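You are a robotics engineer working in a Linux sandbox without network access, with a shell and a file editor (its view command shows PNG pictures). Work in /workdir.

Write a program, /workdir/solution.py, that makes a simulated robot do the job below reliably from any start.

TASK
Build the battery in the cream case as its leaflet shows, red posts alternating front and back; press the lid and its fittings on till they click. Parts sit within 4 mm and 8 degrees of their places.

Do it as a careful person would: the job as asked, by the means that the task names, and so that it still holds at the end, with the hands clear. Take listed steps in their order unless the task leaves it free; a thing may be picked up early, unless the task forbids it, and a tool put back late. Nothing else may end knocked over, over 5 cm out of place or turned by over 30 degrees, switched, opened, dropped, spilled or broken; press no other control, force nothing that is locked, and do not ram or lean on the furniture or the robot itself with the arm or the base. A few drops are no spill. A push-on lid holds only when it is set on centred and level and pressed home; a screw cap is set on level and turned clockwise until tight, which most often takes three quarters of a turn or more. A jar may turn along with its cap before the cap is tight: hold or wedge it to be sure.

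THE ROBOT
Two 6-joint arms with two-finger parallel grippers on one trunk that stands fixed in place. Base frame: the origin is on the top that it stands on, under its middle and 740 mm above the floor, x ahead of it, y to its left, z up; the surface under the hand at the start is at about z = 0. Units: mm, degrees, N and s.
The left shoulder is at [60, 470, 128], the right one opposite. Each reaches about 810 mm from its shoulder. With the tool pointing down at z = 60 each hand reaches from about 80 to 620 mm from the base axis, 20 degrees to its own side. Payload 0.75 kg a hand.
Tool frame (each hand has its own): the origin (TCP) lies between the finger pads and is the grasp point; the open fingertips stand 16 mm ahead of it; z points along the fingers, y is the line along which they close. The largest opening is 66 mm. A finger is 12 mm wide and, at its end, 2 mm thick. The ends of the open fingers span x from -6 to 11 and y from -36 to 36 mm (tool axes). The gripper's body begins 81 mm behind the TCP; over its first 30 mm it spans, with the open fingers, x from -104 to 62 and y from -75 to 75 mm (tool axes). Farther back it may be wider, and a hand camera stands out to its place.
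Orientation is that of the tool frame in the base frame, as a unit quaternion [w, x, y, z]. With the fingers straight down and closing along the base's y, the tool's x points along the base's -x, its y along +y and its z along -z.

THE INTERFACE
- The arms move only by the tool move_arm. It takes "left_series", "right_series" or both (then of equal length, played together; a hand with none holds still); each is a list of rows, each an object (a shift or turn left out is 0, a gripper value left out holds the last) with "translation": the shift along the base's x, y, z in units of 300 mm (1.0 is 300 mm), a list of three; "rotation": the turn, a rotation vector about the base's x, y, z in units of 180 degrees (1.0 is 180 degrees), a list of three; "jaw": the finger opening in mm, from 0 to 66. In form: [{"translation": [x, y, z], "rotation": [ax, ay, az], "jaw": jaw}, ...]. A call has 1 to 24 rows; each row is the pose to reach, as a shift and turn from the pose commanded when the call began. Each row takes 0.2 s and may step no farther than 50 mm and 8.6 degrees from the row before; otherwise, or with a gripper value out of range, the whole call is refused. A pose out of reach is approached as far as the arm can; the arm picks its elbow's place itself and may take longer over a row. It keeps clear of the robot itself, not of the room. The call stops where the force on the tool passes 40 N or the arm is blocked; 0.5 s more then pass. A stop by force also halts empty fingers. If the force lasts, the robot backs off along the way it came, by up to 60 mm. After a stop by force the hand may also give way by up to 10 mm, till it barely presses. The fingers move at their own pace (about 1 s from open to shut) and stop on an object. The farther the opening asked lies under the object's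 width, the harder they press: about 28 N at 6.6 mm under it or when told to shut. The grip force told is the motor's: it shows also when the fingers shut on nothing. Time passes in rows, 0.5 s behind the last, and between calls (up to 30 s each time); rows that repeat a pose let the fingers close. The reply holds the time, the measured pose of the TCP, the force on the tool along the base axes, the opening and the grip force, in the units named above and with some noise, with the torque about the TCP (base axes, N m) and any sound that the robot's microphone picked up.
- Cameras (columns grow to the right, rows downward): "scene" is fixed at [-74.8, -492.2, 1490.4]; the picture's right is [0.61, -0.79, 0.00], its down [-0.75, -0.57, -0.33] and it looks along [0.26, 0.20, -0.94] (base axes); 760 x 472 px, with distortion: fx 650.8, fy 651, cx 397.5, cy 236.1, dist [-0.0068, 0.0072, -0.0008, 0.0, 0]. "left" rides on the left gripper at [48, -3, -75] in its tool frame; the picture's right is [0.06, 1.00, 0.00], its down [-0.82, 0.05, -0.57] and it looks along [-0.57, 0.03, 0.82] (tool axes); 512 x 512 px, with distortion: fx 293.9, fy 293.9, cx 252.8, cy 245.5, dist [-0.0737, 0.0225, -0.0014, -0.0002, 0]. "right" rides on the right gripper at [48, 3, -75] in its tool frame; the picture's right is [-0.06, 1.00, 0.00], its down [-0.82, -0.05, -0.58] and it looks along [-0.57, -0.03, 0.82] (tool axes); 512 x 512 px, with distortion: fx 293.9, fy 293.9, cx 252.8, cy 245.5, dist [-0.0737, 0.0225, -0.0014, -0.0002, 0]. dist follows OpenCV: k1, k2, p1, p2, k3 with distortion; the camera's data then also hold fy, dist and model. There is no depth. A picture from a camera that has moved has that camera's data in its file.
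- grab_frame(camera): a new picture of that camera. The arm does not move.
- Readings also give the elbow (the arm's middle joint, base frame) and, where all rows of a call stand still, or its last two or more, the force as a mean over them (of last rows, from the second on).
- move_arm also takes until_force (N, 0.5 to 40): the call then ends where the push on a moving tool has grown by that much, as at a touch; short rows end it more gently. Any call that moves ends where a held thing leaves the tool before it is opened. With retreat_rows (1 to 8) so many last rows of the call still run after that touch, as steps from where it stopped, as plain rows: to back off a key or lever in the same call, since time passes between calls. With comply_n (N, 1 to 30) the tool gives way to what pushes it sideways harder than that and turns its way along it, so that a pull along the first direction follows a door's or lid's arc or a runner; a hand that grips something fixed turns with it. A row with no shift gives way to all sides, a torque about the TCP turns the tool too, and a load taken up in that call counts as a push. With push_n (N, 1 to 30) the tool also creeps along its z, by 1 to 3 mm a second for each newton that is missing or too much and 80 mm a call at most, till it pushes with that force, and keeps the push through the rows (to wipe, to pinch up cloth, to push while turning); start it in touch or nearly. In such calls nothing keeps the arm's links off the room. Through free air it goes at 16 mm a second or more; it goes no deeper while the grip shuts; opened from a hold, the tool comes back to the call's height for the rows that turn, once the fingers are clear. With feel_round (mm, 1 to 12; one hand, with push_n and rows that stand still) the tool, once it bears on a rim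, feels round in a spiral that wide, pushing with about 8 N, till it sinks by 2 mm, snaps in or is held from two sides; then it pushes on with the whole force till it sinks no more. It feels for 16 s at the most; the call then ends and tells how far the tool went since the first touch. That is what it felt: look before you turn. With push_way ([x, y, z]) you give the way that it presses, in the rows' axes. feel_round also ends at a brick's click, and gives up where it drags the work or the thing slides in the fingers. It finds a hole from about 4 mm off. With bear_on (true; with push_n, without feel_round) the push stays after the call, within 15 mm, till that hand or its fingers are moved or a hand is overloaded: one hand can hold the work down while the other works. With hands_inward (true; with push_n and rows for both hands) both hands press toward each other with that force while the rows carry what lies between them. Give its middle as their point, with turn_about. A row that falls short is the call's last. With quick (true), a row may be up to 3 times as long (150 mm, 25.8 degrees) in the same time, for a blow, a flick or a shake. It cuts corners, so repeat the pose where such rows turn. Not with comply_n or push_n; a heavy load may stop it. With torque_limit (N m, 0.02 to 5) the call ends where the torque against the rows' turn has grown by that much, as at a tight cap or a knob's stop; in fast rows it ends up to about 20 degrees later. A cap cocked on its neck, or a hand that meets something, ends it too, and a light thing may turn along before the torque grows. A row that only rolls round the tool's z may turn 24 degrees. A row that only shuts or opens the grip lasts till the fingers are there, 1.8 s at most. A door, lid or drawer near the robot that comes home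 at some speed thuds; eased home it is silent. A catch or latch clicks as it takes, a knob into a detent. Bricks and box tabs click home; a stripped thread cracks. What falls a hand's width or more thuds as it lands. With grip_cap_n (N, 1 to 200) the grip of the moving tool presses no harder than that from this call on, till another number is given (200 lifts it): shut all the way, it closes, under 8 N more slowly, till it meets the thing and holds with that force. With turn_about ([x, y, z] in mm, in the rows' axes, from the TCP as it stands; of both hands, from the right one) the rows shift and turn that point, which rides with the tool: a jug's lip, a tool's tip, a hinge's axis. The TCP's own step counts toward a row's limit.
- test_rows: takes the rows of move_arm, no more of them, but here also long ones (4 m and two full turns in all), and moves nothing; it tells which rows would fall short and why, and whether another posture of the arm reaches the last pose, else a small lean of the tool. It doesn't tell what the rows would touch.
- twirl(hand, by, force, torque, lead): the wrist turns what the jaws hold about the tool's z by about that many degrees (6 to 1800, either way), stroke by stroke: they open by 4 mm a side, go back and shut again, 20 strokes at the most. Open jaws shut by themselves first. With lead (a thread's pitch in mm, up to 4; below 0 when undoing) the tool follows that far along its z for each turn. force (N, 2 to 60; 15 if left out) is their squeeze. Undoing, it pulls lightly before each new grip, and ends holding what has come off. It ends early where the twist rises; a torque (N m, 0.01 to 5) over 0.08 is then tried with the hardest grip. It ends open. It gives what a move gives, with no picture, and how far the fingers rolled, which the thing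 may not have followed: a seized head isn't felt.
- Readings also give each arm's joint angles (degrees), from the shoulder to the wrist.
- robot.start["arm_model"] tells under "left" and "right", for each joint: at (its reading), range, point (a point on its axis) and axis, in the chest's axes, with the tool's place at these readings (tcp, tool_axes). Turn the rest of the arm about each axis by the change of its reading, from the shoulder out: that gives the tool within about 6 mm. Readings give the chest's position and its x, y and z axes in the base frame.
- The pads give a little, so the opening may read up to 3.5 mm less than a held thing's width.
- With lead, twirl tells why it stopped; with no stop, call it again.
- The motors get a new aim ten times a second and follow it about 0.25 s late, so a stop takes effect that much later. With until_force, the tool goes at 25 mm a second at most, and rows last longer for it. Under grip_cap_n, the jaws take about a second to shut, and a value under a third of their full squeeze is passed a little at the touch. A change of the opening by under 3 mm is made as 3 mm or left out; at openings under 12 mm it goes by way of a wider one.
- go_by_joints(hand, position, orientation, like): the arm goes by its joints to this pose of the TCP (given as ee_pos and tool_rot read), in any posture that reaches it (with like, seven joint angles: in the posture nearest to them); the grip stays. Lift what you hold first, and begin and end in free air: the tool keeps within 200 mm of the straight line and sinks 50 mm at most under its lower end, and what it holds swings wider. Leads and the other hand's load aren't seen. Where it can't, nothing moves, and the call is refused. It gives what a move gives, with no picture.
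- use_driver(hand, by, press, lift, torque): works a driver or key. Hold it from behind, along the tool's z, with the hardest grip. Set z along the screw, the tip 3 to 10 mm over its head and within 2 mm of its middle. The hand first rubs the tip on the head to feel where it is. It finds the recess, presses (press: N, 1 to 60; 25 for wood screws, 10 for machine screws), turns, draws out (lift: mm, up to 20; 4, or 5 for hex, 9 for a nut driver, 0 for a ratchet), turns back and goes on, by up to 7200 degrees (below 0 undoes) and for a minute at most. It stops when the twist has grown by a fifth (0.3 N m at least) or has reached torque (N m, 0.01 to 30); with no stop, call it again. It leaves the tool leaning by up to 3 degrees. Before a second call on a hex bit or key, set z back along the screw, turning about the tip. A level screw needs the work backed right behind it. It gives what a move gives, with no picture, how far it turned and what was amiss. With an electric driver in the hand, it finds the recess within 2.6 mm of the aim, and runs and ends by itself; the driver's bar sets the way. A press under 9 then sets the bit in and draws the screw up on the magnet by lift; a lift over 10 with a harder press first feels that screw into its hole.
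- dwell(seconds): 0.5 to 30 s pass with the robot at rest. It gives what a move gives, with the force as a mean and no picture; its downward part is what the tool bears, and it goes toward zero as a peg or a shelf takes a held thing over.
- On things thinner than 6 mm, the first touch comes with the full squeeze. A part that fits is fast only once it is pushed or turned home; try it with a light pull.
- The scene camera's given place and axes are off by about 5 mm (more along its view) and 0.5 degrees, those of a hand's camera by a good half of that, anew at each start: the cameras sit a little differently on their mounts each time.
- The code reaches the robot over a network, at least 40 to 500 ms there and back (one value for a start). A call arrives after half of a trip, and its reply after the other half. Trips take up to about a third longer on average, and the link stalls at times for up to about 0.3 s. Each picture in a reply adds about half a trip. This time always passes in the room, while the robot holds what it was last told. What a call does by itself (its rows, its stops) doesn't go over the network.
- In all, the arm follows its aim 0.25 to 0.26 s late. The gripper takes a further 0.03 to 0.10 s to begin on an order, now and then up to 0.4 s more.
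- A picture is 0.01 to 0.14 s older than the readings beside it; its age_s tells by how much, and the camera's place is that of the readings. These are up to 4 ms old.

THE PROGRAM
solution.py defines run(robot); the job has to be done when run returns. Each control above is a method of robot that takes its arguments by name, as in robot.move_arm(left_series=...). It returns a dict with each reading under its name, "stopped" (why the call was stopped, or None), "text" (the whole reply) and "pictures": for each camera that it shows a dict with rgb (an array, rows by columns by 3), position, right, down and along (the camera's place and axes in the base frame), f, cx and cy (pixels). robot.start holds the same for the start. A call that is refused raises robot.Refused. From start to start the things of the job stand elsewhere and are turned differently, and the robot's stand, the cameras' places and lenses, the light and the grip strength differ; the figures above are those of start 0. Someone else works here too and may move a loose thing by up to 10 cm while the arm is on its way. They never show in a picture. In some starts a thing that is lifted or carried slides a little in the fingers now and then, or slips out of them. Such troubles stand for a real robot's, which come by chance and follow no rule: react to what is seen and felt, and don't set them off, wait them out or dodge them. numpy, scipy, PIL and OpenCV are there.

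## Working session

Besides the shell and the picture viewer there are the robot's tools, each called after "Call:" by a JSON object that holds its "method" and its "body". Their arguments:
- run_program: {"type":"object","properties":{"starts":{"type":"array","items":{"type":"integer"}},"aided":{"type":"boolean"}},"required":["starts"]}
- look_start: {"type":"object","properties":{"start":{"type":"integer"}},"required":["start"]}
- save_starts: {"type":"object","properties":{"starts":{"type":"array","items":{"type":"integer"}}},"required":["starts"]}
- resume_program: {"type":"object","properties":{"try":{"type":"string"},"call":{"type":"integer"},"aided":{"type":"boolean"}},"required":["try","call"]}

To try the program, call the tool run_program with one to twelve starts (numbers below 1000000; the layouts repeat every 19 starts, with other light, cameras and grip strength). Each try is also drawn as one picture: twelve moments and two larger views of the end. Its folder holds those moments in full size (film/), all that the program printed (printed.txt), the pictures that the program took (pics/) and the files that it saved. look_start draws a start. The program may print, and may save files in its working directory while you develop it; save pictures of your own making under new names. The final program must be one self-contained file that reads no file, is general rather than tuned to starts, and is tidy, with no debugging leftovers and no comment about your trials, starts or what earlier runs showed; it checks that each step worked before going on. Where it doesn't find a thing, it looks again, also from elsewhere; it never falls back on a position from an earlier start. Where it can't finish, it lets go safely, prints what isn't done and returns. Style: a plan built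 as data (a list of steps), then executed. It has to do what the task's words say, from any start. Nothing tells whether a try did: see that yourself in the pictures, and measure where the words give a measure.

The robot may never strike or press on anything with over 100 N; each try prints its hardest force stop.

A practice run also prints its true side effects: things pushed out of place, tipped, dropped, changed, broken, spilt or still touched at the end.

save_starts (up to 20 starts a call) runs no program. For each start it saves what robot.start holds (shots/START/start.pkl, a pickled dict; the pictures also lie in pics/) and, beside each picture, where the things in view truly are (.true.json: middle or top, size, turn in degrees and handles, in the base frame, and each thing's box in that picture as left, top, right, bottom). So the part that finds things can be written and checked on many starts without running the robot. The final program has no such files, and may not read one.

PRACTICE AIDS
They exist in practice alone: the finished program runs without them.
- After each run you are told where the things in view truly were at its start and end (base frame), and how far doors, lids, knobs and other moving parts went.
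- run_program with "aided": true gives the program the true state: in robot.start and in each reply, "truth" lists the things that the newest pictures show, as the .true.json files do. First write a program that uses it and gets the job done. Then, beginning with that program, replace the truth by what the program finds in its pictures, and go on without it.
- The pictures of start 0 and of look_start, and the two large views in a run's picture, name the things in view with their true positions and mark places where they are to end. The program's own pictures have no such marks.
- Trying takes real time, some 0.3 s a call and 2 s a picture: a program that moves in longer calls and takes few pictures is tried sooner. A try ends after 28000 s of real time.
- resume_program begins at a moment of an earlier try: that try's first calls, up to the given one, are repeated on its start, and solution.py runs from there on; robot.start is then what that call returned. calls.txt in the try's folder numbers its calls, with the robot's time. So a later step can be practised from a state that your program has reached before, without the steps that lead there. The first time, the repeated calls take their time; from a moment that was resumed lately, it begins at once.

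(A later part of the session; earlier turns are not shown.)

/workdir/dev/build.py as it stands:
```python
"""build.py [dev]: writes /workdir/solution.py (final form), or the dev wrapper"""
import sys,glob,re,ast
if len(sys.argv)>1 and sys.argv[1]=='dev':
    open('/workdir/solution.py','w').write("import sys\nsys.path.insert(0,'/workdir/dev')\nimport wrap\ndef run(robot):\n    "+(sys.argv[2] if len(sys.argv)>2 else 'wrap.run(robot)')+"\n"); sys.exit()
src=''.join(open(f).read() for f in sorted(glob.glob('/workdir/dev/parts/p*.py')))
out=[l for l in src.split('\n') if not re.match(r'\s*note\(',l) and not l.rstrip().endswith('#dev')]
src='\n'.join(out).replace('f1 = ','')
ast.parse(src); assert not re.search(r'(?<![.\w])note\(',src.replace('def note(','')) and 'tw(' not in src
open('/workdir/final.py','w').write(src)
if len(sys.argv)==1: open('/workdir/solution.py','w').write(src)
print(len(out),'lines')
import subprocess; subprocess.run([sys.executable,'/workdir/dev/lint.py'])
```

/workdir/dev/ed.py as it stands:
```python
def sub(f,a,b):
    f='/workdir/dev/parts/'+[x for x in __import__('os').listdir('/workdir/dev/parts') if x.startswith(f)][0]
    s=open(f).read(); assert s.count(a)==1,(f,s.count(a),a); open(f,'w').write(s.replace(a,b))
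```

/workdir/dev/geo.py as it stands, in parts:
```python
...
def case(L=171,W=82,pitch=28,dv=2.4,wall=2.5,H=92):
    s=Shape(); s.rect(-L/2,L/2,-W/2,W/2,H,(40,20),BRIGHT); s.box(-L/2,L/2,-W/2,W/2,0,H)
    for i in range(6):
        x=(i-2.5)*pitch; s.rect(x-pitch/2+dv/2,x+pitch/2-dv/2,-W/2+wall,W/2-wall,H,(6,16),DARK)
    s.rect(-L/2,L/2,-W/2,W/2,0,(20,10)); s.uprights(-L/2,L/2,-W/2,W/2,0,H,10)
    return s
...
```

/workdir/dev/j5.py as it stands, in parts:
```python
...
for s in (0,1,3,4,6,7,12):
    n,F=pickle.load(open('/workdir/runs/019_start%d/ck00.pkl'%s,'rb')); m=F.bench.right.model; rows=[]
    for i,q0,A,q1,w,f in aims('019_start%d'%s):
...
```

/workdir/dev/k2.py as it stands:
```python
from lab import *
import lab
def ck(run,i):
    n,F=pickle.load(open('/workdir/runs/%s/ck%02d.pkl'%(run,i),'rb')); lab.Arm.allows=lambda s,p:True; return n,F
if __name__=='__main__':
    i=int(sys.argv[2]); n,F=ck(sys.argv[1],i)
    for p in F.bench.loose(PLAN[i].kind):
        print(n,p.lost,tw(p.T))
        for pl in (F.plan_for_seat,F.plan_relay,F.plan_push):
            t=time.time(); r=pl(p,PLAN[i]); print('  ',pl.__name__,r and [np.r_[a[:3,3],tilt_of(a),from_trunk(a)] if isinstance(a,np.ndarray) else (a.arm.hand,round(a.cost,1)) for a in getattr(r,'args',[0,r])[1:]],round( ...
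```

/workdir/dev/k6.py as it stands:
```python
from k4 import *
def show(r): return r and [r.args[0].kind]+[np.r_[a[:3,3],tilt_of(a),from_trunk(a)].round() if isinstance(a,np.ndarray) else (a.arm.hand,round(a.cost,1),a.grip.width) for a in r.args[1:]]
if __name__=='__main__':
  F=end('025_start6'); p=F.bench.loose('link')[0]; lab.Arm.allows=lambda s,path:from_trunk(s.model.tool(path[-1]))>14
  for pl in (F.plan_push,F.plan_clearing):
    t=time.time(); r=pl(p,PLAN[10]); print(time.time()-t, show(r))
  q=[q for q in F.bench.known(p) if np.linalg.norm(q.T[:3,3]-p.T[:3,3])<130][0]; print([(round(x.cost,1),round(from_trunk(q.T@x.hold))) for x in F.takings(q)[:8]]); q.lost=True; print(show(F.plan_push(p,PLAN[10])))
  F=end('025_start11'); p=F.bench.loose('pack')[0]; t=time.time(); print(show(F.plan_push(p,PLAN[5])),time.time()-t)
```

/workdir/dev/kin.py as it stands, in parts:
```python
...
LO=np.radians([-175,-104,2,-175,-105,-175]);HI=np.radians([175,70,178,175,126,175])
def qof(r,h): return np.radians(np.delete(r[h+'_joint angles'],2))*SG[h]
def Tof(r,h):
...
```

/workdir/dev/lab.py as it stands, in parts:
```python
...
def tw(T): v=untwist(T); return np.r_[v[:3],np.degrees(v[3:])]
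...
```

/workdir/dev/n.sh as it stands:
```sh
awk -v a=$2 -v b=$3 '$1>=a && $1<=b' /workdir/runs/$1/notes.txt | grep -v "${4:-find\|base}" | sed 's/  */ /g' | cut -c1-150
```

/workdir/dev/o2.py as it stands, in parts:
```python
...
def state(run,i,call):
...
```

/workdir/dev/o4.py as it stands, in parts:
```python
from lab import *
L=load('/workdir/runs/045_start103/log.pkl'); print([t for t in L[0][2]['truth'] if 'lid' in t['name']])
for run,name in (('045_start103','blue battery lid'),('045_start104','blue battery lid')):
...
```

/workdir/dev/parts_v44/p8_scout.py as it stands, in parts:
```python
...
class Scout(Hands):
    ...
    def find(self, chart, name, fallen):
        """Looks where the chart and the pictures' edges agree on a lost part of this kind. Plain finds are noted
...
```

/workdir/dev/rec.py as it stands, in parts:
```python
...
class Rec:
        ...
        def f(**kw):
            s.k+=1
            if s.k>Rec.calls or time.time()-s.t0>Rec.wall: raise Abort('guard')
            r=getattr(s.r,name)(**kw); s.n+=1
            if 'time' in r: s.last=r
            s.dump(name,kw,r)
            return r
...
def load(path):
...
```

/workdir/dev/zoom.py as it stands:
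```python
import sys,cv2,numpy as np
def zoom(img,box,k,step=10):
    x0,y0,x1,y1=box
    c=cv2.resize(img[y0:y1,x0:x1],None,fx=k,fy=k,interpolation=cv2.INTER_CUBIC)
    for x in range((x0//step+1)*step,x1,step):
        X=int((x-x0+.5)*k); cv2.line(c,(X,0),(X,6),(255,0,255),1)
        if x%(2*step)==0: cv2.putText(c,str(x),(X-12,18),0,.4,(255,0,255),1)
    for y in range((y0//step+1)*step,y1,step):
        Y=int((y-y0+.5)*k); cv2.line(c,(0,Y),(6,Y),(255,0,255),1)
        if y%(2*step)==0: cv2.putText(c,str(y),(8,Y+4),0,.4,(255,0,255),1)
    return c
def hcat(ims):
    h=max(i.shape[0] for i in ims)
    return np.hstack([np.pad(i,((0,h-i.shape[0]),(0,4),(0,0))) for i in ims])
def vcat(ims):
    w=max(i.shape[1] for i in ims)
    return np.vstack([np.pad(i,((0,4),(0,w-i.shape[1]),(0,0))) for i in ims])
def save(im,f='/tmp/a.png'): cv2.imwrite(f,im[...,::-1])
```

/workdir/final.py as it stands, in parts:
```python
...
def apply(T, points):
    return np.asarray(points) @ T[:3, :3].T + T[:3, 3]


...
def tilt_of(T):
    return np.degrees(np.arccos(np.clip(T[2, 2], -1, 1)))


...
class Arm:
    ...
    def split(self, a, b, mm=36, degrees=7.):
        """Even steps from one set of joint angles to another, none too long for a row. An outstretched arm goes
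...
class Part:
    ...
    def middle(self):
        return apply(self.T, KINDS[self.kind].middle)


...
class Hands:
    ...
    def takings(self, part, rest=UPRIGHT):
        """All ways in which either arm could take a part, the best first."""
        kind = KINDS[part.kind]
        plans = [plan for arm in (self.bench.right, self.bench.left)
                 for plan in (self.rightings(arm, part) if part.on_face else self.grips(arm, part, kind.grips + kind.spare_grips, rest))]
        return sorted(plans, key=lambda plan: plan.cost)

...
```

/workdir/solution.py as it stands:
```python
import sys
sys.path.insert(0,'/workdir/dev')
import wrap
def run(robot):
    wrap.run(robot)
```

```bash
cd /workdir/dev; cat > o5.py <<'E'
from lab import *
import glob
for d in sorted(glob.glob('/workdir/runs/0[34]*_start*')):
    if int(d.split('/')[-1][:3])<int(sys.argv[1]): continue
    try: L=load(d+'/log.pkl')
    except Exception as e: continue
    out=[]
    for i,(n,k,r) in enumerate(L):
        s=r.get('stopped') if isinstance(r,dict) else None
        if s and 'blocked' in s:
            h='left' if 'left hand' in s else 'right'
            out.append((i,s[s.find('blocked'):][:50].split(';')[0],np.round(r[h+'_joint angles']),np.round(r[h+'_elbow']),np.round(r[h+'_ee_pos'])))
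    if out:
        try: F=pickle.load(open(d+'/ck00.pkl','rb'))[1]; w=(round(F.bench.right.wall),tw(F.bench.fixtures[1][1]))
        except Exception: w=None
        print(d[-13:],int(d.split('start')[-1])%19,w)
        for o in out[:3]: print('   ',*o)
E
python3 o5.py 30 | cut -c1-190; cat parts/p8_scout.py
```

```text
s/044_start10 10 (-589, array([ 260.  , -590.  ,    0.  ,    0.  ,    0.  ,   -0.64]))
    1469 blocked (upper arm on something outside) [ 18. -41.   0. 156.  61.  50. -98.] [ -83. -518.  394.] [ 213. -278.  145.]
    1470 blocked (upper arm on something outside) [ 16. -45.   0. 150.  55.  56. -88.] [-102. -517.  383.] [ 218. -283.  185.]
    1527 blocked [  20.  -39.    0.  155.   60.   52. -100.] [ -76. -518.  398.] [ 205. -275.  140.]
ns/044_start5 5 (-585, array([ 260.  , -586.  ,    0.  ,    0.  ,    0.  ,   -0.64]))
    825 blocked [160. -47.   0. 143. -50. 106. 110.] [ 226. -531.  377.] [  63. -315.  227.]
    827 blocked (upper arm on something outside) [160. -46.   0. 141. -46. 106. 110.] [ 223. -531.  379.] [  54. -320.  226.]
    831 blocked (upper arm on something outside) [159. -45.   0. 139. -43. 105. 110.] [ 220. -531.  381.] [  43. -323.  225.]
ns/044_start8 8 (-587, array([ 260.  , -588.  ,    0.  ,    0.  ,    0.  ,   -0.64]))
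    515 blocked [ 16. -47.   0. 137.  37.  68. -81.] [-114. -519.  375.] [ 219. -310.  230.]
    1384 blocked [ 21. -38.   0. 138.  48.  58. -81.] [ -66. -519.  402.] [ 241. -264.  219.]
/045_start103 8 (-587, array([ 260.  , -588.  ,    0.  ,    0.  ,    0.  ,   -0.64]))
    704 blocked (upper arm on something outside) [ 13. -55.   0. 144.  43.  64. -51.] [-146. -518.  349.] [ 207. -310.  226.]


# ---------------------------------------------------------------- looking round

SIGHT = np.array([-np.sin(.19), 0, np.cos(.19)])  # in the tool's frame, the middle of the view past the fingers


class Scout(Hands):
    """Finds the case, calibrates the arms on it and finds the loose parts."""

    def __init__(self, bench):
        super().__init__(bench)
        self.mats, self.rounds = {}, 0

    def viewpoint(self, arm, point, distance, R):
        """The tool's pose, with the axes R, from which its camera has a point in the clear; None where it is unsafe."""
        T = pose(R, point - R @ (distance * SIGHT + arm.model.eye[:3, 3]))
        if strain(arm, T) < 1.2 and apply(T, OPEN_HAND[:, :3])[:, 2].min() > self.bench.ceiling() + 4:
            if room(OPEN_HAND, T, self.bench.fixtures).min() > 19:
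                return T
        return None

    def looks(self, arm, poses):
        """A picture from each of these poses to which there is a free way."""
        for T in poses:
            try:
                self.travel(arm, T, 66)
            except Trouble:
                self.rise(arm)
            else:
                yield arm.look()

    def survey_poses(self, arm, near=None):
        """Poses that show an arm's half of the bench, or what is near a point, in rows that fan out from its
        shoulder. The rows lie otherwise in each round."""
        poses, azimuths = [], range(-18, 110, 20) if arm.hand == 'right' else range(-30, -100, -22)
        for i, azimuth in enumerate(np.array(azimuths) + (7 * self.rounds + 10) % 20 - 10):
            for radius, lean in ((215, -24), (290, -6), (375, 2), (450, 14), (520, 28))[::(-1) ** i]:
                x, y, _ = SHOULDER[arm.hand] + rz(np.radians(azimuth)) @ (radius, 0, 0)
                T = pose(pointing(azimuth, lean), (x, y, max(self.bench.ceiling() + 20, 225)))
                if strain(arm, T) < 2 and room(OPEN_HAND, T, self.bench.fixtures).min() > 19:
                    if near is None or np.linalg.norm((apply(T, (0, 0, 200)) - near)[:2]) < 210:
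                        poses.append(T)
        return poses

    def seek_case(self):
        """Looks over the middle of the bench, then everywhere, till a picture shows the open case."""
        arm, case = self.bench.right, self.bench.case
        elsewhere = sorted(self.survey_poses(arm), key=lambda T: abs(T[1, 3] + 200) + abs(T[0, 3] - 230))
        for view in self.looks(arm, [pose(pointing(55, -4), (235, -215, 290))] + elsewhere):
            fit = find_case(view)
            if fit.score > .68:
                return self.bench.put(case, place(*apply(fit.T, (0, 0, 92))[:2], 0, yaw_of(fit.T)))
        raise Trouble('the case is not to be seen')

    def telling_poses(self, arm, distances, count):
        """The poses from which the case tells most about an arm's errors, in a short round."""
        options, T = [], self.bench.case.T
        for yaw, lean, roll, distance in itertools.product(range(-165 + 11 * self.rounds % 30, 180, 30), (-18, 0, 20, 40, 55), (-22, 0, 22), distances):
            tool = self.viewpoint(arm, apply(T, (0, 0, 92)), distance, pointing(yaw, lean) @ rx(np.radians(roll)))
            if tool is not None:
                J = np.c_[arm.model.sensitivity(arm.model.joints(tool), T), -np.eye(6)[:, [0, 1, 5]]]
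                options.append((tool, J, spread(.3 * (distance / 200) ** 2, .15 * distance / 200)))
        covariance, chosen = np.diag(np.r_[np.zeros(42), 25, 25, .01]), []
        covariance[:42, :42] = arm.model.covariance
        while options and len(chosen) < count:
            tool, J, noise = options.pop(int(np.argmax([np.linalg.slogdet(J @ covariance @ J.T + noise)[1] - np.linalg.slogdet(noise)[1]
                                                        for _, J, noise in options])))
            covariance = covariance - covariance @ J.T @ np.linalg.solve(J @ covariance @ J.T + noise, J @ covariance)
            chosen.append(tool)
        tour, q = [], arm.q
        while chosen:
            tour.append(chosen.pop(int(np.argmin([abs(arm.model.joints(tool) - q).max() for tool in chosen]))))
            q = arm.model.joints(tour[-1])
        return tour

    def calibrate(self, arm, doubt, distances, count):
        """Fits an arm's errors to many views of the case, and gives those views; none where they disagree."""
        case, guess, sightings, views, agreed = self.bench.case, self.bench.case.T, {}, [], set()
        arm.model.forget()
        prior = arm.model.errors, arm.model.covariance

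        def sight(view):
            view.T = arm.model.tool(view.q) @ arm.model.eye
            fit = sight_case(view, case.T)
            if fit.score < .6 or fit.count < 100:
                return agreed
            fit = refine([view], case.shape, fit.T, carried(spread(20, 10), place(z=92)), widths=(1, 1))
            seen = inv(view.T) @ fit.T
            sightings[view] = view.q, seen, .3 * fit.covariance + carried(spread(.2, .05), inv(seen))
            case.T, misfits = arm.model.solve(prior, sightings.values(), guess, doubt)
            note('  sighting', round(fit.score, 2), misfits.round(0))
            return {view for view, misfit in zip(sightings, misfits) if misfit < 150}

        for view in self.looks(arm, self.telling_poses(arm, distances, count)):
            views.append(view)
            agreed = sight(view)
            if len(views) > 5 and agreed.isdisjoint(views[-4:]):
                break
        for view in views:
            if view not in agreed:
                agreed = sight(view)
        if len(agreed) < .65 * count:
            arm.model.forget()
            self.rounds += 1
            return []
        return views

    def case_stayed(self):
        """Whether the case is where it was; if not, it is found anew."""
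        before = self.bench.case.T
        self.seek_case()
        return min(np.linalg.norm(apply(inv(before) @ self.bench.case.T @ place(yaw=turn), (80, 0, 0)) - (80, 0, 0)) for turn in (0, 180)) < 3

    def read_label(self, views):
        """Turns the case's frame so that its label is at the front, if need be after a look at both long sides."""
        arm, case = self.bench.right, self.bench.case
        for side in (-1, 1):
            if abs(label_side(views, case.T)) < .3:
                face, outward = apply(case.T, (0, 41 * side, 55)), side * case.T[:3, 1]
                tools = [self.viewpoint(arm, face, distance, pointing(yaw, lean))
                         for yaw in range(-180, 180, 20) for lean in (-30, -15, 0, 15, 30) for distance in (250, 320)]
                tools = sorted((T for T in tools if T is not None), key=lambda T: outward @ T[:3, :3] @ SIGHT)
                views = views + list(self.looks(arm, tools[:4:3]))
        note('label', label_side(views, case.T))
        if label_side(views, case.T) < 0:
            case.T = case.T @ place(yaw=180)

    def prepare(self):
        left, right = self.bench.left, self.bench.right
        for arm in (left, right):
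            arm.anchor(HOME[arm.hand])
        views = {}
        for _ in range(4):
            if not views.get(right):
                self.seek_case()
                views[right] = self.calibrate(right, spread((30, 30, .01), (.01, .01, 15)), (190, 250), 12)
            if views[right]:
                views[left] = self.calibrate(left, spread(.05, .02), (250, 320, 400, 480), 10)
                views[left] += self.looks(left, self.survey_poses(left) if views[left] else ())
                if not self.case_stayed():
                    views[right] = views[left] = []
                if views[left]:
                    break
        else:
            raise Trouble('the arms could not be calibrated on the case')
        views = views[right] + views[left] + list(self.looks(right, self.survey_poses(right)))
        for view in views:
            model = (left if view.hand == 'left' else right).model
            view.T = model.tool(view.q) @ model.eye
        self.mats = {hand: mat_colour([view for view in views if view.hand == hand]) for hand in SHOULDER}
        self.read_label(views)
        self.take_stock(views, True)

    def look_round(self, near=None):
        """Takes stock anew near a point, or of the whole bench."""
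        self.rounds += 1
        bench, on_case = self.bench, not self.bench.case.lost and (near is None or self.bench.is_by_case(near, 60))
        arms = [bench.left] * bool(near is None or near[1] > 0) + [bench.right]
        views = [view for arm in arms for view in self.looks(arm, self.survey_poses(arm, near))]
        if on_case:
            views += self.looks(bench.right, self.telling_poses(bench.right, (220, 260, 300), 8))
        self.take_stock(views, near is None, on_case)

    def find_lost(self, wanted=KINDS):
        """Looks for what is lost: where it last was, then all over the bench. A small part may lie under
        another; it is not sought till it is wanted."""
        def sought():
            return [part for part in self.bench.missing() if part.kind in wanted or not KINDS[part.kind].small]
        for part in sought():
            if part.lost and part.T is not None:
                self.look_round(part.T[:3, 3])
        for _ in range(2):
            if sought():
                self.look_round()

    def take_stock(self, views, whole, on_case=False):
        """Checks the loose parts that these pictures show, and looks in them for those that are lost."""
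        bench, chart = self.bench, Chart(views, self.mats)
        if whole:
            bench.measure(chart)
        for part in bench.known():
            showing = chart.best_views(KINDS[part.kind], part.T, within=520)
            if part.on is None and len(showing) > 2:
                if part is bench.case:
                    bench.put(part, bench.judge(part, part.T, showing, 2)[0])
                fit = bench.fit(part, part.T, showing, 2)
                if bench.likeness(part, fit.T, showing) > .42:
                    bench.put(part, fit.T)
                elif fit.count > 140:
                    note('stock: lost', part.kind, fit.score, fit.count)
                    bench.lose(part)
        x, y, _ = bench.case.middle
        top = [Chart(views, self.mats, x - 140, x + 140, y - 140, y + 140, 115 if bench.lid.on else 92)] if on_case else []
        finds = [find for floor in [chart] + top for fallen in (False, True) for name in KINDS if bench.missing(name)
                 for find in self.find(floor, name, fallen)]
        for _, name, T in sorted(finds, key=lambda find: -find[0]):
            bench.claim(name, T)
        if whole:
            bench.measure(chart)
        bench.note_strays(chart)

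    def find(self, chart, name, fallen):
        """Looks where the chart and the pictures' edges agree on a lost part of this kind. Plain finds are noted
        at once; doubtful ones are given with their merit, to be weighed against each other."""
        bench, kind = self.bench, KINDS[name]
        free = ~chart.covered(bench.obstacles(), 2) & (chart.floor[..., 0] > -10) & (chart.floor[..., 1] < bench.tape + 150 * (name == 'pack'))
        rests = [shifted(rest, z=lift) for rest in (kind.falls if fallen else [UPRIGHT]) for lift in ((0, 12) if chart.level else (0,))]
        options = chart.candidates(kind, rests, free)
        for filled, T in itertools.islice(options, 2 * len(bench.missing(name)) + 14 + 8 * kind.small + 16 * bool(chart.level)):
            part, views = bench.missing(name)[0], chart.best_views(kind, T)
            if name == 'case' and T[:3, 0] @ part.T[:3, 0] < 0:
                T = T @ place(yaw=180)
            if views and not bench.is_taken(name, T):
                T, likeness = bench.judge(part, T, views, 6)
                merit = likeness + .35 * filled
                note('   find', name, round(filled, 2), round(merit - .35 * filled, 2), tw(T))
                if merit - .08 * fallen > .84 and bench.claim(name, T):
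                    free &= ~chart.covered([part.solid], 2)
                    if not bench.missing(name):
                        return
                elif merit > .69:
                    yield merit - .08 * fallen, name, T
```

```bash
cd /workdir/dev; cat > o6.py <<'E'
from lab import *
import glob
rows=[]
for d in sorted(glob.glob('/workdir/runs/0[234]*_start*')):
    try: L=load(d+'/log.pkl'); F=pickle.load(open(d+'/ck00.pkl','rb'))[1]; W=F.bench.fixtures[1][1]; assert W[0,3]>200
    except Exception as e: continue
    for i,(n,k,r) in enumerate(L):
        if isinstance(r,dict) and r.get('right_elbow') is not None:
            e=np.array(r['right_elbow']); q=r['right_joint angles']; g=apply(inv(W),e)[1]
            if g<95: rows.append((q[0],q[1],g,'blocked' in (r.get('stopped') or ''),int(d.split('/')[-1][:3]),int(d.split('start')[-1].split('_')[0]),i,e[1],W[1,3]))
rows=np.array(rows,float); np.save('o6.npy',rows)
for a in range(-10,180,10):
    m=rows[(rows[:,0]>=a)&(rows[:,0]<a+10)]
    if len(m): f=m[m[:,3]==0]; print(a,len(m),'free',np.sort(f[:,2])[:8].round(),'blocked',np.sort(m[m[:,3]==1][:,2])[::-1][:6].round(), f[np.argsort(f[:,2])[:1]][:,4:7])
print(sorted({(int(r[5])%19,round(r[8]/3)*3) for r in rows}))
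E
python3 o6.py | cut -c1-250
```

```text
-10 4 free [87. 88. 89. 91.] blocked [] [[ 43.  62. 837.]]
0 4 free [73. 75. 87. 89.] blocked [] [[ 44.   5. 568.]]
10 75 free [61. 64. 65. 65. 68. 68. 68. 68.] blocked [69. 68. 68. 68. 65. 65.] [[  44.   12. 1479.]]
20 123 free [65. 67. 68. 68. 70. 70. 73. 73.] blocked [68. 65.] [[  44.    8. 1385.]]
30 147 free [76. 77. 77. 77. 77. 78. 79. 79.] blocked [] [[ 37.  42. 787.]]
40 71 free [86. 87. 87. 87. 87. 87. 87. 88.] blocked [] [[ 45. 118. 963.]]
150 50 free [54. 54. 55. 55. 55. 55. 55. 55.] blocked [56. 55. 55. 55. 55. 55.] [[ 44.   5. 828.]]
160 1 free [59.] blocked [] [[ 44.   5. 823.]]
[(1, -585), (2, -585), (3, -591), (3, -588), (3, -585), (4, -591), (4, -588), (5, -588), (5, -585), (6, -579), (7, -588), (8, -588), (9, -579), (10, -591), (10, -588), (11, -585), (12, -591), (12, -588), (14, -591), (18, -591)]
```

```bash
cd /workdir/dev; python3 - <<'E'
from ed import sub
sub('p3',"np.sin(q[0]) - 45 - self.wall","np.sin(q[0]) - 70 - self.wall")
sub('p3',"self.wall = -565","self.wall = -575")
E
cat m3.py n2.py; ./n.sh 045_start101 425 462 | cut -c1-150;  ./n.sh 045_start104 545 580 | cut -c1-150
```

```text
from m1 import *
for run in sys.argv[1:]:
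    F,vs,K=survey(run); rows=[]; lab.note=lambda *a:rows.append(a); t=time.time(); F.take_stock(vs,True)
    diff=[(p.kind,tw(p.T).round().tolist()) for p in F.bench.known()[1:] if min([np.linalg.norm(p.middle-apply(U,KINDS[k].middle))+abs(tilt_of(p.T)-tilt_of(U))/2 for k,U in K if k==p.kind]+[99])>4]
    print(run,round(time.time()-t),len(rows),[p.kind for p in F.bench.parts if p.lost],'DIFF',diff,sorted((round(float(r[3]+.35*r[2]),2),r[1]) for r in rows if .66<r[3]+.35*r[2]<.84),flush=True)
from k6 import *
for run in sys.argv[1:]:
    F=end(run); print(run)
    for p in F.bench.loose('pack'): p.lost=False
    for p in F.bench.loose('pack'):
        print(' ',p.middle.round(),round(tilt_of(p.T)),'head',apply(p.T,(0,0,100)).round(),'tried',len(p.tried),'takings',len(F.takings(p)),'towgrips',[len(F.grips(a,p,TOWING,p.T)) for a in (F.bench.right,F.bench.left)])
        for pl in (F.plan_relay,F.plan_tow,F.plan_push):
            t=time.time(); r=pl(p,PLAN[4]); print('    ',pl.__name__,bool(r),round(time.time()-t))
 426 542 see 0.70 [ 0.61 -1.53 6.24 -0.83 -0.95 -0.27]
 428 545 held 0.67 -> 0.76 [ 0.26 -0.05 0.02 -0.11 -0.11 0.06]
 428 545 see 0.76 [ 1.04 -0.06 6.34 -0.74 -0.83 -0.17]
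 429 546 sunk 6.1 [-2.8, -2.0, -4.3]
 431 548 lowered 0.70 [ 1.82 -1.05 0.46 -0.24 -0.48 -0.13] [-0.2, -0.3, 4.4] None
 435 554 inspect 0.75 68 [ 0.03 -0.24 -0.02 0.16 0.07 0.32]
 435 554 STEP 6 link from cell 1 to 2 cpu 49
 435 554 direct [ 54.92 -187.65 -0.23 -0.2 0.11 150.61] 0.0 180
 438 557 confirm link 0.73 120 0.74 120 [ 0.98 1.14 -0.06 0.07 -0.05 -1.42]
 440 559 otherwise link 0.4 242 0.18 155 90
 440 559 confirm link 0.4 242 0.05 103 [ 0.01 -0.01 -0.07 0.04 -0.06 0.01]
 440 559 TROUBLE link from cell 1 to 2 the link is not where it was
 456 580 direct [ 351.09 -318.57 -0.24 0.1 -0.13 16.03] 0.0 180
 460 591 confirm link 0.82 121 0.82 121 [-0.87 -0.25 -0.09 -0.08 0.06 0.14]
 462 593 confirm link 0.73 245 0.78 124 [ 0.13 0.8 0.09 0.14 -0.06 0.14]
 545 748 lowered 0.68 [-0.55 0.36 -0.39 -0.2 0.26 -0.41] [1.4, 1.5, 11.5] None
 549 753 inspect 0.91 69 [-0.45 0.15 -0.95 -0.01 -0.08 -0.61]
 549 753 STEP 8 link from cell 5 to 6 cpu 73
 550 753 direct [ 257.36 -415.35 -0.2 0.04 0.06 91.42] 0.1 180
 553 756 confirm link 0.79 120 0.79 120 [ 0.43 0.32 -0.09 0.1 -0.07 -0.39]
 555 758 otherwise link 0.45 241 0.21 152 90
 555 758 confirm link 0.45 241 0.12 122 [-0.03 0.04 -0.07 0.13 -0.06 -0.08]
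 555 758 TROUBLE link from cell 5 to 6 the link is not where it was
 574 778 direct [ 368.12 -303.4 0.09 0.1 0.18 62.42] 0.1 180
 577 784 confirm link 0.81 121 0.81 121 [ 0.48 -0.1 -0.09 -0.11 0.02 -0.3 ]
 579 787 confirm link 0.66 224 0.84 103 [ 0.59 0.73 0.09 -0.04 -0.02 0.08]
```

```bash
cd /workdir/dev; python3 build.py dev "wrap.drops(robot,('link','link','pillar','pillar','eye','strip','red cap','black cap'))"; cat m9.py
```

```text
"""m9.py RUNNO: drops, outcomes and troubles in brief"""
from rec import load
import glob,sys,numpy as np,re
for r in sorted(glob.glob('/workdir/runs/%s*'%sys.argv[1])):
    L=load(r+'/log.pkl'); print('\n==',r.split('/')[-1],end=''); off=None
    for l in open(r+'/notes.txt'):
        w=l.split()
        if len(w)<3 or not w[0].isdigit(): continue
        if off is None: off=int(w[0]) if w[2]=='STEP' else 0
        if w[2]=='STEP': step=w[3]
        if w[2]=='DROP':
            x=L[min(int(w[0])+5-off,len(L)-1)][2]; T=[t for t in x.get('truth') or [] if w[3] in t['name'] and (t['tilt']>4 or t['centre'][2]>{'pack':62,'link':99,'pillar':114}.get(w[3],60))]
            print('\n',step,w[0],w[3],[tuple(map(int,(*t['centre'],t['tilt']))) for t in T],end=' ')
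        if w[2]=='TROUBLE': print(w[0]+':'+' '.join(w[-4:]).replace('out of the fingers','slip').replace('not where it was','gone').replace('gripped where it lies','nogrip').replace('is to be found','nofind'),end=', ')
        if w[2] in('relay','tow','push') and len(sys.argv)>2: print(w[0]+':'+w[2][0],end=' ')
print()
```

Call:
{"method": "run_program", "body": {"starts": [111,112,113,114,115,116,117,107,109,119], "aided": true}}

```text
start 111: the program ran to its end; ended at 2784 s after 2618 calls; force stops 0; side effects: none; picture: runs/046_start111/film.png
truly, at the start (base frame, mm): empty battery case middle [267.0, -149.0, 46.0], turned -88.0 degrees; plate pack middle [202.0, 203.0, 56.0], turned 25.0 degrees; plate pack middle [133.0, 62.0, 56.0], turned 108.0 degrees; plate pack middle [121.0, -183.0, 52.0], turned 126.0 degrees; plate pack middle [46.0, 174.0, 52.0], turned 37.0 degrees; plate pack middle [45.0, -97.0, 52.0], turned -72.0 degrees; plate pack middle [518.0, 114.0, 52.0], turned 106.0 degrees; cell link middle [237.0, -480.0, 5.0], turned -13.0 degrees; cell link middle [538.0, -456.0, 5.0], turned 30.0 degrees; cell link middle [188.0, -346.0, 5.0], turned 15.0 degrees; cell link middle [85.0, -22.0, 5.0], turned -90.0 degrees; cell link middle [272.0, -303.0, 5.0], turned -82.0 degrees; terminal pillar middle [243.0, -542.0, 20.0], turned 115.0 degrees; terminal pillar middle [292.0, -416.0, 20.0], turned -115.0 degrees; blue battery lid middle [395.0, -218.0, 20.0], turned -104.0 degrees; yellow vent strip middle [369.0, -358.0, 10.0], turned -11.0 degrees
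truly, at the end (base frame, mm): empty battery case middle [270.0, -147.0, 46.0], turned -87.0 degrees; terminal pillar middle [253.0, -217.0, 113.0], turned -61.0 degrees; terminal pillar middle [243.0, -77.0, 113.0], turned 110.0 degrees; blue battery lid middle [270.0, -147.0, 108.0], turned -87.0 degrees; yellow vent strip middle [276.0, -105.0, 129.0], turned 93.0 degrees; yellow vent strip middle [281.0, -188.0, 129.0], turned 93.0 degrees; green charge eye middle [244.0, -162.0, 127.0], turned -19.0 degrees; red post cap middle [167.0, -414.0, 12.0], turned -129.0 degrees; black post cap middle [191.0, -146.0, 12.0], turned 107.0 degrees; refilled battery middle [248.0, 430.0, 58.0], turned -90.0 degrees; red terminal boot middle [293.0, 300.0, 15.0], turned -90.0 degrees; brass thumb nut middle [234.0, 300.0, 6.0], turned -90.0 degrees; leaflet middle [532.0, 430.0, 133.0], turned -90.0 degrees; white vent filter middle [353.0, 272.0, 9.0], turned -90.0 degrees; black terminal boot middle [293.0, 244.0, 15.0], turned -90.0 degrees; terminal spacer middle [180.0, 300.0, 5.0], turned -90.0 degrees
The battery is built.

start 112: the simulator could not run this start; take another

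start 113: the simulator could not run this start; take another

start 114: the simulator could not run this start; take another

start 115: the simulator could not run this start; take another

start 116: the program ran to its end; ended at 2955 s after 1607 calls; force stops 0; side effects: none; picture: runs/046_start116/film.png
truly, at the start (base frame, mm): empty battery case middle [274.0, -79.0, 46.0], turned 137.0 degrees; plate pack middle [132.0, 77.0, 52.0], turned 140.0 degrees; plate pack middle [272.0, 255.0, 52.0], turned 140.0 degrees; plate pack middle [54.0, 158.0, 52.0], turned -177.0 degrees; plate pack middle [467.0, 61.0, 52.0], turned -29.0 degrees; plate pack middle [481.0, 201.0, 52.0], turned 144.0 degrees; plate pack middle [371.0, 60.0, 60.0], turned -90.0 degrees; cell link middle [372.0, -487.0, 5.0], turned -91.0 degrees; cell link middle [298.0, -352.0, 5.0], turned 45.0 degrees; cell link middle [466.0, -336.0, 5.0], turned 139.0 degrees; cell link middle [367.0, -302.0, 5.0], turned -3.0 degrees; cell link middle [169.0, -278.0, 5.0], turned -91.0 degrees; terminal pillar middle [253.0, -292.0, 20.0], turned -137.0 degrees; terminal pillar middle [369.0, -248.0, 20.0], turned 94.0 degrees; blue battery lid middle [445.0, -119.0, 20.0], turned -90.0 degrees; yellow vent strip middle [303.0, -226.0, 10.0], turned -172.0 degrees
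truly, at the end (base frame, mm): 
)
    return bound(*args, **kwds)
    return um.clip(a, min, max, out=out, **kwargs)
           ~~~~~~~^^^^^^^^^^^^^^^^^^^^^^^^^^^^^^^^
  File "/workdir/dev/wrap.py", line 7, in boom
    def boom(*a): raise Exception('cpu guard')
                  ^^^^^^^^^^^^^^^^^^^^^^^^^^^^
Exception: cpu guard

start 117: the program ran to its end; ended at 2783 s after 1994 calls; force stops 5, the hardest at 41 N; side effects: none; picture: runs/046_start117/film.png
truly, at the start (base frame, mm): empty battery case middle [274.0, -94.0, 46.0], turned -93.0 degrees; plate pack middle [432.0, 68.0, 52.0], turned 17.0 degrees; plate pack middle [430.0, 234.0, 52.0], turned -12.0 degrees; plate pack middle [184.0, -23.0, 52.0], turned 164.0 degrees; plate pack middle [547.0, 139.0, 52.0], turned 82.0 degrees; plate pack middle [326.0, 130.0, 60.0], turned -89.0 degrees; plate pack middle [360.0, -49.0, 52.0], turned 179.0 degrees; cell link middle [64.0, -68.0, 5.0], turned -59.0 degrees; cell link middle [316.0, -238.0, 5.0], turned 172.0 degrees; cell link middle [130.0, -254.0, 5.0], turned -152.0 degrees; cell link middle [75.0, -341.0, 5.0], turned -97.0 degrees; cell link middle [352.0, -297.0, 5.0], turned -95.0 degrees; terminal pillar middle [357.0, -501.0, 20.0], turned 63.0 degrees; terminal pillar middle [250.0, -357.0, 20.0], turned 167.0 degrees; blue battery lid middle [433.0, -110.0, 20.0], turned -90.0 degrees; yellow vent strip middle [464.0, -412.0, 10.0], turned -28.0 degrees
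truly, at the end (base frame, mm): empty battery case middle [275.0, -94.0, 46.0], turned -92.0 degrees; terminal pillar middle [256.0, -22.0, 113.0], turned -65.0 degrees; blue battery lid middle [275.0, -94.0, 108.0], turned -92.0 degrees; yellow vent strip middle [286.0, -52.0, 129.0], turned 87.0 degrees; yellow vent strip middle [283.0, -136.0, 129.0], turned 88.0 degrees; green charge eye middle [249.0, -105.0, 135.0], turned -120.0 degrees; red post cap middle [168.0, -124.0, 12.0], turned 97.0 degrees; black post cap middle [250.0, -163.0, 127.0], turned -109.0 degrees; refilled battery middle [298.0, 480.0, 58.0], turned -90.0 degrees; red terminal boot middle [343.0, 350.0, 15.0], turned -90.0 degrees; brass thumb nut middle [284.0, 350.0, 6.0], turned -90.0 degrees; terminal spacer middle [230.0, 350.0, 5.0], turned -90.0 degrees; black terminal boot middle [343.0, 294.0, 15.0], turned -90.0 degrees; brass thumb nut middle [284.0, 294.0, 6.0], turned -90.0 degrees; white vent filter middle [403.0, 322.0, 9.0], turned -90.0 degrees; terminal spacer middle [230.0, 294.0, 5.0], turned -90.0 degrees
The battery is built.

start 107: the program ran to its end; ended at 2704 s after 1854 calls; force stops 0; side effects: none; picture: runs/046_start107/film.png
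truly, at the start (base frame, mm): empty battery case middle [263.0, -86.0, 46.0], turned -87.0 degrees; plate pack middle [130.0, 113.0, 52.0], turned -44.0 degrees; plate pack middle [265.0, 122.0, 60.0], turned -90.0 degrees; plate pack middle [147.0, 230.0, 52.0], turned -101.0 degrees; plate pack middle [482.0, 208.0, 52.0], turned -17.0 degrees; plate pack middle [472.0, 96.0, 52.0], turned 159.0 degrees; plate pack middle [139.0, -34.0, 52.0], turned -8.0 degrees; cell link middle [111.0, -217.0, 5.0], turned -113.0 degrees; cell link middle [243.0, -244.0, 5.0], turned -122.0 degrees; cell link middle [388.0, -340.0, 5.0], turned -61.0 degrees; cell link middle [348.0, -220.0, 5.0], turned -174.0 degrees; cell link middle [251.0, -382.0, 5.0], turned -113.0 degrees; terminal pillar middle [162.0, -242.0, 20.0], turned -125.0 degrees; terminal pillar middle [469.0, -376.0, 20.0], turned 151.0 degrees; blue battery lid middle [444.0, -206.0, 20.0], turned 83.0 degrees; yellow vent strip middle [117.0, -329.0, 10.0], turned 11.0 degrees
truly, at the end (base frame, mm): empty battery case middle [264.0, -85.0, 46.0], turned -87.0 degrees; terminal pillar middle [245.0, -156.0, 113.0], turned 165.0 degrees; terminal pillar middle [238.0, -15.0, 113.0], turned -55.0 degrees; blue battery lid middle [264.0, -85.0, 108.0], turned -87.0 degrees; yellow vent strip middle [275.0, -126.0, 129.0], turned -87.0 degrees; yellow vent strip middle [270.0, -42.0, 129.0], turned -87.0 degrees; green charge eye middle [239.0, -100.0, 127.0], turned -86.0 degrees; red post cap middle [128.0, -318.0, 12.0], turned -152.0 degrees; black post cap middle [157.0, -571.0, 12.0], turned 74.0 degrees; refilled battery middle [298.0, 480.0, 58.0], turned -90.0 degrees; red terminal boot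 middle [343.0, 350.0, 15.0], turned -90.0 degrees; brass thumb nut middle [284.0, 350.0, 6.0], turned -90.0 degrees; terminal spacer middle [230.0, 350.0, 5.0], turned -90.0 degrees; black terminal boot middle [343.0, 294.0, 15.0], turned -90.0 degrees; brass thumb nut middle [284.0, 294.0, 6.0], turned -90.0 degrees; white vent filter middle [403.0, 322.0, 9.0], turned -90.0 degrees
The battery is built.

start 109: the simulator could not run this start; take another

start 119: the program ran to its end; ended at 2868 s after 2273 calls; force stops 0; side effects: none; picture: runs/046_start119/film.png
truly, at the start (base frame, mm): empty battery case middle [211.0, -153.0, 46.0], turned 172.0 degrees; plate pack middle [178.0, 197.0, 56.0], turned 92.0 degrees; plate pack middle [265.0, 122.0, 60.0], turned -90.0 degrees; plate pack middle [481.0, 125.0, 52.0], turned 150.0 degrees; plate pack middle [165.0, 119.0, 52.0], turned -152.0 degrees; plate pack middle [90.0, -47.0, 52.0], turned 4.0 degrees; plate pack middle [283.0, -24.0, 52.0], turned -159.0 degrees; cell link middle [418.0, -360.0, 5.0], turned 108.0 degrees; cell link middle [292.0, -323.0, 5.0], turned -134.0 degrees; cell link middle [121.0, -301.0, 5.0], turned 47.0 degrees; cell link middle [202.0, -302.0, 5.0], turned -174.0 degrees; cell link middle [181.0, -363.0, 5.0], turned 75.0 degrees; terminal pillar middle [362.0, -350.0, 20.0], turned 138.0 degrees; terminal pillar middle [415.0, -275.0, 20.0], turned 83.0 degrees; blue battery lid middle [382.0, -99.0, 20.0], turned -93.0 degrees; yellow vent strip middle [480.0, -258.0, 10.0], turned -89.0 degrees
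truly, at the end (base frame, mm): 
The battery is built.
```

```bash
cd /workdir/dev; uptime; free -m; dmesg 2>/dev/null | tail -3; ls ../runs | grep 046; df -h /workdir | tail -1; python3 m9.py 046 v | cut -c1-420
```

```text
 03:07:38 up  6:15,  0 users,  load average: 0.30, 2.33, 4.96
               total        used        free      shared  buff/cache   available
Mem:            3984         400        2815          13        1064        3584
Swap:              0           0           0
046_start107
046_start109
046_start111
046_start112
046_start113
046_start114
046_start115
046_start116
046_start117
046_start119
/dev/vda        252G   34G   49G  41% /

== 046_start107162:r 225:r 297:r 359:r 428:r 
 6 502 link [(296, -419, 9, 90)] 505:slip, 
 6 533 link [(182, -201, 9, 90), (296, -419, 9, 90)] 536:slip, 632:r 656:r 661:gone, 683:r 745:r 749:link has fallen over, 750:r 759:way of the fingers, 761:r 770:way of the fingers, 773:r 780:way of the fingers, 782:r 790:way of the fingers, 793:r 800:way of the fingers, 803:r 812:way of the fingers, 814:r 820:gone, 865:r 887:r 903:slip, 
 11 957 pillar [(185, -246, 8, 90)] 960:slip, 
 11 1004 pillar [(185, -246, 8, 90)] 1007:slip, 1052:r 
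 14 1164 eye [] 1167:slip, 1186:eye has fallen over, 1186:r 1209:r 
 15 1280 strip [(141, -292, 9, 90)] 1283:slip, 1324:r 1347:r 1371:r 
 17 1441 red [] 1444:slip, 1461:nogrip, 1557:cap has fallen over, 1557:nogrip, 1644:cap has fallen over, 1644:nogrip, 1644:nogrip, 
 18 1657 black [] 1660:slip, 1672:nogrip, 1765:nogrip, 1851:nogrip, 1851:nogrip, 
== 046_start109186:r 204:slip, 223:r 287:r 341:r 399:r 
 6 469 link [(258, -468, 5, 180)] 472:slip, 
 6 503 link [(258, -468, 5, 180)] 506:slip, 668:slip, 682:r 706:r 
 11 780 pillar [] 783:slip, 
 11 815 pillar [(353, -133, 8, 90)] 818:slip, 866:p 879:r 899:r 
 14 1017 eye [] 1020:slip, 1040:r 
 15 1111 strip [] 1114:slip, 
 17 1212 red [] 1215:slip, 1221:nogrip, 
== 046_start111178:r 236:r 295:r 353:r 
 6 421 link [] 424:slip, 
 6 466 link [] 469:slip, 493:gone, 614:r 663:r 
 11 727 pillar [(242, -545, 8, 90)] 730:slip, 
 11 755 pillar [(242, -545, 8, 90), (301, -423, 8, 90)] 758:slip, 780:r 833:r 855:r 
 14 950 eye [] 953:slip, 968:eye has fallen over, 971:r 994:r 
 15 1063 strip [] 1066:slip, 1123:r 1150:r 
 17 1213 red [] 1216:slip, 1315:p 1321:way of the fingers, 1410:p 1428:cap has fallen over, 1430:p 1444:cap has fallen over, 1447:cap has fallen over, 1525:nogrip, 1623:p 1629:way of the fingers, 1711:nogrip, 1809:p 1816:way of the fingers, 1918:nogrip, 1918:nogrip, 
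 18 1928 black [] 1931:slip, 1952:r 2085:does not go in, 2175:does not go in, 2184:gone, 2219:gone, 2333:does not go in, 2345:gone, 2379:gone, 2507:does not go in, 2606:does not go in, 2606:does not go in, 
== 046_start112222:r 275:r 293:way of the pack, 294:slip, 309:r 389:r 
 6 464 link [(230, -303, 9, 90)] 467:slip, 
 6 526 link [(230, -303, 9, 90), (217, -238, 9, 90)] 529:slip, 645:r 672:r 688:slip, 703:r 754:r 778:r 
 11 844 pillar [(234, -382, 8, 90)] 847:slip, 
 11 905 pillar [(234, -382, 8, 90), (548, -504, 8, 90)] 908:slip, 922:r 944:r 999:r 1023:r 1048:gone, 1067:r 1087:gone, 1105:r 1133:gone, 1152:r 1188:mm on the pillar, 1209:r 
 14 1310 eye [] 1313:slip, 1330:r 
 15 1401 strip [(274, -507, 10, 180)] 1404:slip, 1466:r 1469:strip has fallen over, 1469:r 1494:gone, 
 17 1557 red [] 1560:slip, 1579:cap has fallen over, 
== 046_start113273:r 328:r 389:r 444:r 
 6 510 link [] 513:slip, 
 6 543 link [(407, -433, 9, 90)] 546:slip, 644:r 698:r 722:link has fallen over, 722:r 746:r 
 11 811 pillar [(67, -266, 8, 90)] 814:slip, 
 11 838 pillar [(67, -266, 8, 90), (442, -366, 8, 90)] 841:slip, 855:r 904:r 
 14 1010 eye [] 1013:slip, 1036:eye has fallen over, 1037:r 1058:r 
 15 1130 strip [] 1133:slip, 1255:r 1276:r 
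 17 1347 red [] 1350:slip, 1464:p 1478:cap has fallen over, 1481:p 1494:gone, 1507:p 1525:p 1540:gone, 1556:nogrip, 1643:nogrip, 1722:nogrip, 1722:nogrip, 
 18 1733 black [] 1736:slip, 1751:cap has fallen over, 1751:nogrip, 
== 046_start114473:r 529:r 545:way of the pack, 546:slip, 563:r 621:r 804:t 822:r 
 6 894 link [(314, -444, 9, 90)] 897:slip, 
 6 933 link [(94, -234, 9, 90), (314, -444, 9, 90)] 936:slip, 964:slip, 1036:r 1086:r 1136:r 1139:link has fallen over, 1139:r 
 11 1203 pillar [(293, -426, 8, 90)] 1206:slip, 
 11 1241 pillar [(293, -426, 8, 90)] 1244:slip, 1286:r 
 14 1383 eye [] 1386:slip, 1425:r 1446:r 
 15 1511 strip [] 1514:slip, 1562:r 1583:r 1606:r 
 17 1674 red [] 1677:slip, 
== 046_start115150:r 207:r 264:r 330:r 391:r 
 6 462 link [] 465:slip, 
 6 490 link [(296, -470, 5, 180)] 493:slip, 
 11 672 pillar [(290, -475, 8, 90)] 675:slip, 
 11 697 pillar [(59, -211, 8, 90), (290, -475, 8, 90)] 700:slip, 783:r 839:r 842:gone, 856:r 
 14 974 eye [(254, -432, 9, 90)] 977:slip, 994:r 1017:r 
 15 1085 strip [(10, -279, 9, 90)] 1088:slip, 1204:r 1216:strip has fallen over, 1217:r 1240:r 1255:for the right arm, 
 17 1318 red [] 1321:slip, 1327:p 1342:r 1345:cap has fallen over, 1345:r 1459:does not go in, 1469:cap has fallen over, 
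== 046_start116159:r 219:r 277:r 337:r 397:r 
 6 459 link [(163, -223, 9, 90)] 462:slip, 
 6 482 link [(163, -223, 9, 90)] 485:slip, 620:r 
 11 686 pillar [] 689:slip, 
 11 717 pillar [(393, -199, 8, 90)] 720:slip, 765:r 789:r 812:r 
 14 914 eye [] 917:slip, 923:r 946:r 
 15 1027 strip [] 1030:slip, 1094:r 
 17 1157 red [] 1160:slip, 1172:cap has fallen over, 1268:nogrip, 1363:cap has fallen over, 1459:nogrip, 1551:cap has fallen over, 
== 046_start117165:slip, 195:r 257:r 300:slip, 327:slip, 332:r 395:r 455:r 576:t 605:r 
 6 679 link [] 682:slip, 
 6 703 link [] 706:slip, 848:r 
 11 909 pillar [(279, -371, 8, 90)] 912:slip, 
 11 944 pillar [(331, -478, 8, 90), (279, -371, 8, 90)] 947:slip, 957:r 1006:r 1063:p 
 14 1134 eye [] 1137:slip, 1163:gone, 1236:does not sit home, 1288:does not sit home, 1347:does not sit home, 1400:does not sit home, 1455:does not sit home, 1512:does not sit home, 1567:does not sit home, 1619:does not sit home, 1619:does not sit home, 
 15 1631 strip [] 1634:slip, 1677:r 
 17 1739 red [] 1742:slip, 1754:cap has fallen over, 1754:nogrip, 1841:cap has fallen over, 1841:nogrip, 1924:cap has fallen over, 1924:nogrip, 1924:nogrip, 
 18 1934 black [] 1937:slip, 
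== 046_start119185:r 242:r 282:slip, 321:r 377:r 
 6 448 link [] 451:slip, 
 6 480 link [] 483:slip, 598:slip, 649:r 
 11 714 pillar [] 717:slip, 
 11 752 pillar [(415, -308, 8, 90)] 755:slip, 803:r 873:slip, 
 14 967 eye [] 970:slip, 982:r 
 15 1044 strip [] 1047:slip, 1093:r 1115:r 
 17 1186 red [] 1189:slip, 1228:p 1241:p 1244:cap has fallen over, 1337:does not go in, 1347:cap has fallen over, 1347:nogrip, 1438:nogrip, 1525:nogrip, 1525:nogrip, 
 18 1539 black [] 1542:slip, 1732:nofind, 1996:nofind, 2270:nofind, 2270:nofind, 
```

```bash
cd /workdir/dev; for s in 109 112 113 114 115; do tail -n 2 ../runs/046_start$s/notes.txt | cut -c1-150; ls -la --time-style=full-iso ../runs/046_start$s/ | awk '{print $5,$7,$9}' | grep -v "ck0\|ck1[0-6]\|rgb" | tr '\n' ';' | sed 's/\.[0-9]\{9\}//g'; echo; done; cat > o3.py <<'E'
from o2 import *
for c in [('046_start107',17,1461),('046_start107',18,1672),('046_start116',17,1172),('046_start116',17,1268),('046_start117',17,1754),('046_start109',17,1221),('046_start119',17,1347),('046_start113',18,1751),('046_start111',17,1314)]:
    F,P,step=state(*c)
    for p in P:
        print(c,p.kind,p.middle.round(),'tilt',tilt_of(p.T).round(),'axis',p.T[:3,2].round(1),'case frame',apply(inv(F.bench.case.T),p.middle).round(),'takings',len(F.takings(p)),len(F.takings(p,KINDS[p.kind].falls[0])),len(F.takings(p,p.T)))
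E
python3 o3.py
```

```text
1221 1500    find red cap 0.66 0.32 [ 376.84 -490.87   11.91  101.98   39.7  -102.81]
1221 1500 TROUBLE red cap no red cap can be gripped where it lies
  ;4096 01:58:29 .;4096 01:32:40 ..;69632 02:41:03 .link;96201 01:58:22 ck17.pkl;4573049 01:58:41 log.pkl;42579 02:41:03 notes.txt;36864 01:58:41 pics;0 01:32:32 printed.txt;165 01:32:32 solution.py;1426458 01:58:41 views.pkl;

1579 2079 END cpu 1190
  ;4096 02:58:01 .;4096 01:32:40 ..;77824 02:58:01 .link;96664 02:20:30 ck17.pkl;113197 02:58:01 ckend.pkl;5886748 02:21:11 log.pkl;91435 02:58:01 notes.txt;36864 02:21:11 pics;601 02:58:01 printed.txt;165 01:32:40 solution.py;1969801 02:21:11 views.pkl;
1751 2195 TROUBLE black cap the black cap has fallen over
1751 2195 TROUBLE black cap no black cap can be gripped where it lies
  ;4096 02:10:33 .;4096 01:32:40 ..;94208 02:58:18 .link;97042 02:01:07 ck17.pkl;113356 02:10:20 ck18.pkl;6486091 02:10:55 log.pkl;58076 02:58:18 notes.txt;53248 02:10:55 pics;0 01:32:23 printed.txt;165 01:32:22 solution.py;2270131 02:10:55 views.pkl;

1694 2356 END cpu 1191
  ;4096 03:02:20 .;4096 01:32:40 ..;81920 03:02:20 .link;96791 02:14:39 ck17.pkl;113323 03:02:20 ckend.pkl;6221149 02:15:09 log.pkl;59947 03:02:20 notes.txt;36864 02:15:09 pics;601 03:02:20 printed.txt;165 01:32:32 solution.py;1972547 02:15:09 views.pkl;

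1469 2060 END cpu 1189
  ;4096 03:01:12 .;4096 01:32:40 ..;69632 03:01:12 .link;96477 02:09:33 ck17.pkl;113357 03:01:12 ckend.pkl;5506207 02:14:36 log.pkl;78537 03:01:12 notes.txt;36864 02:14:36 pics;601 03:01:12 printed.txt;165 01:32:22 solution.py;1795120 02:14:36 views.pkl;
('046_start107', 17, 1461) red cap [ 126. -320.   12.] tilt 179.0 axis [-0.  0. -1.] case frame [ 225. -149.   11.] takings 0 0 0
('046_start107', 18, 1672) black cap [ 151. -575.   12.] tilt 87.0 axis [-0.9  0.4  0.1] case frame [ 481. -135.   10.] takings 0 0 0
('046_start116', 17, 1172) red cap [145. -94.  12.] tilt 180.0 axis [ 0. -0. -1.] case frame [ 84. 104.  11.] takings 0 0 14
('046_start116', 17, 1268) red cap [145. -94.  12.] tilt 180.0 axis [ 0. -0. -1.] case frame [ 84. 104.  11.] takings 0 0 14
('046_start117', 17, 1754) red cap [ 171. -127.   12.] tilt 180.0 axis [-0.  0. -1.] case frame [  35. -106.   11.] takings 0 0 8Traceback (most recent call last):
  File "/workdir/dev/o3.py", line 3, in <module>
    F,P,step=state(*c)
             ~~~~~^^^^
  File "/workdir/dev/o2.py", line 12, in state
    R=[r for r in records(run) if r[0]>call][0]
      ~~~~~~~~~~~~~~~~~~~~~~~~~~~~~~~~~~~~~~^^^
IndexError: list index out of range
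```

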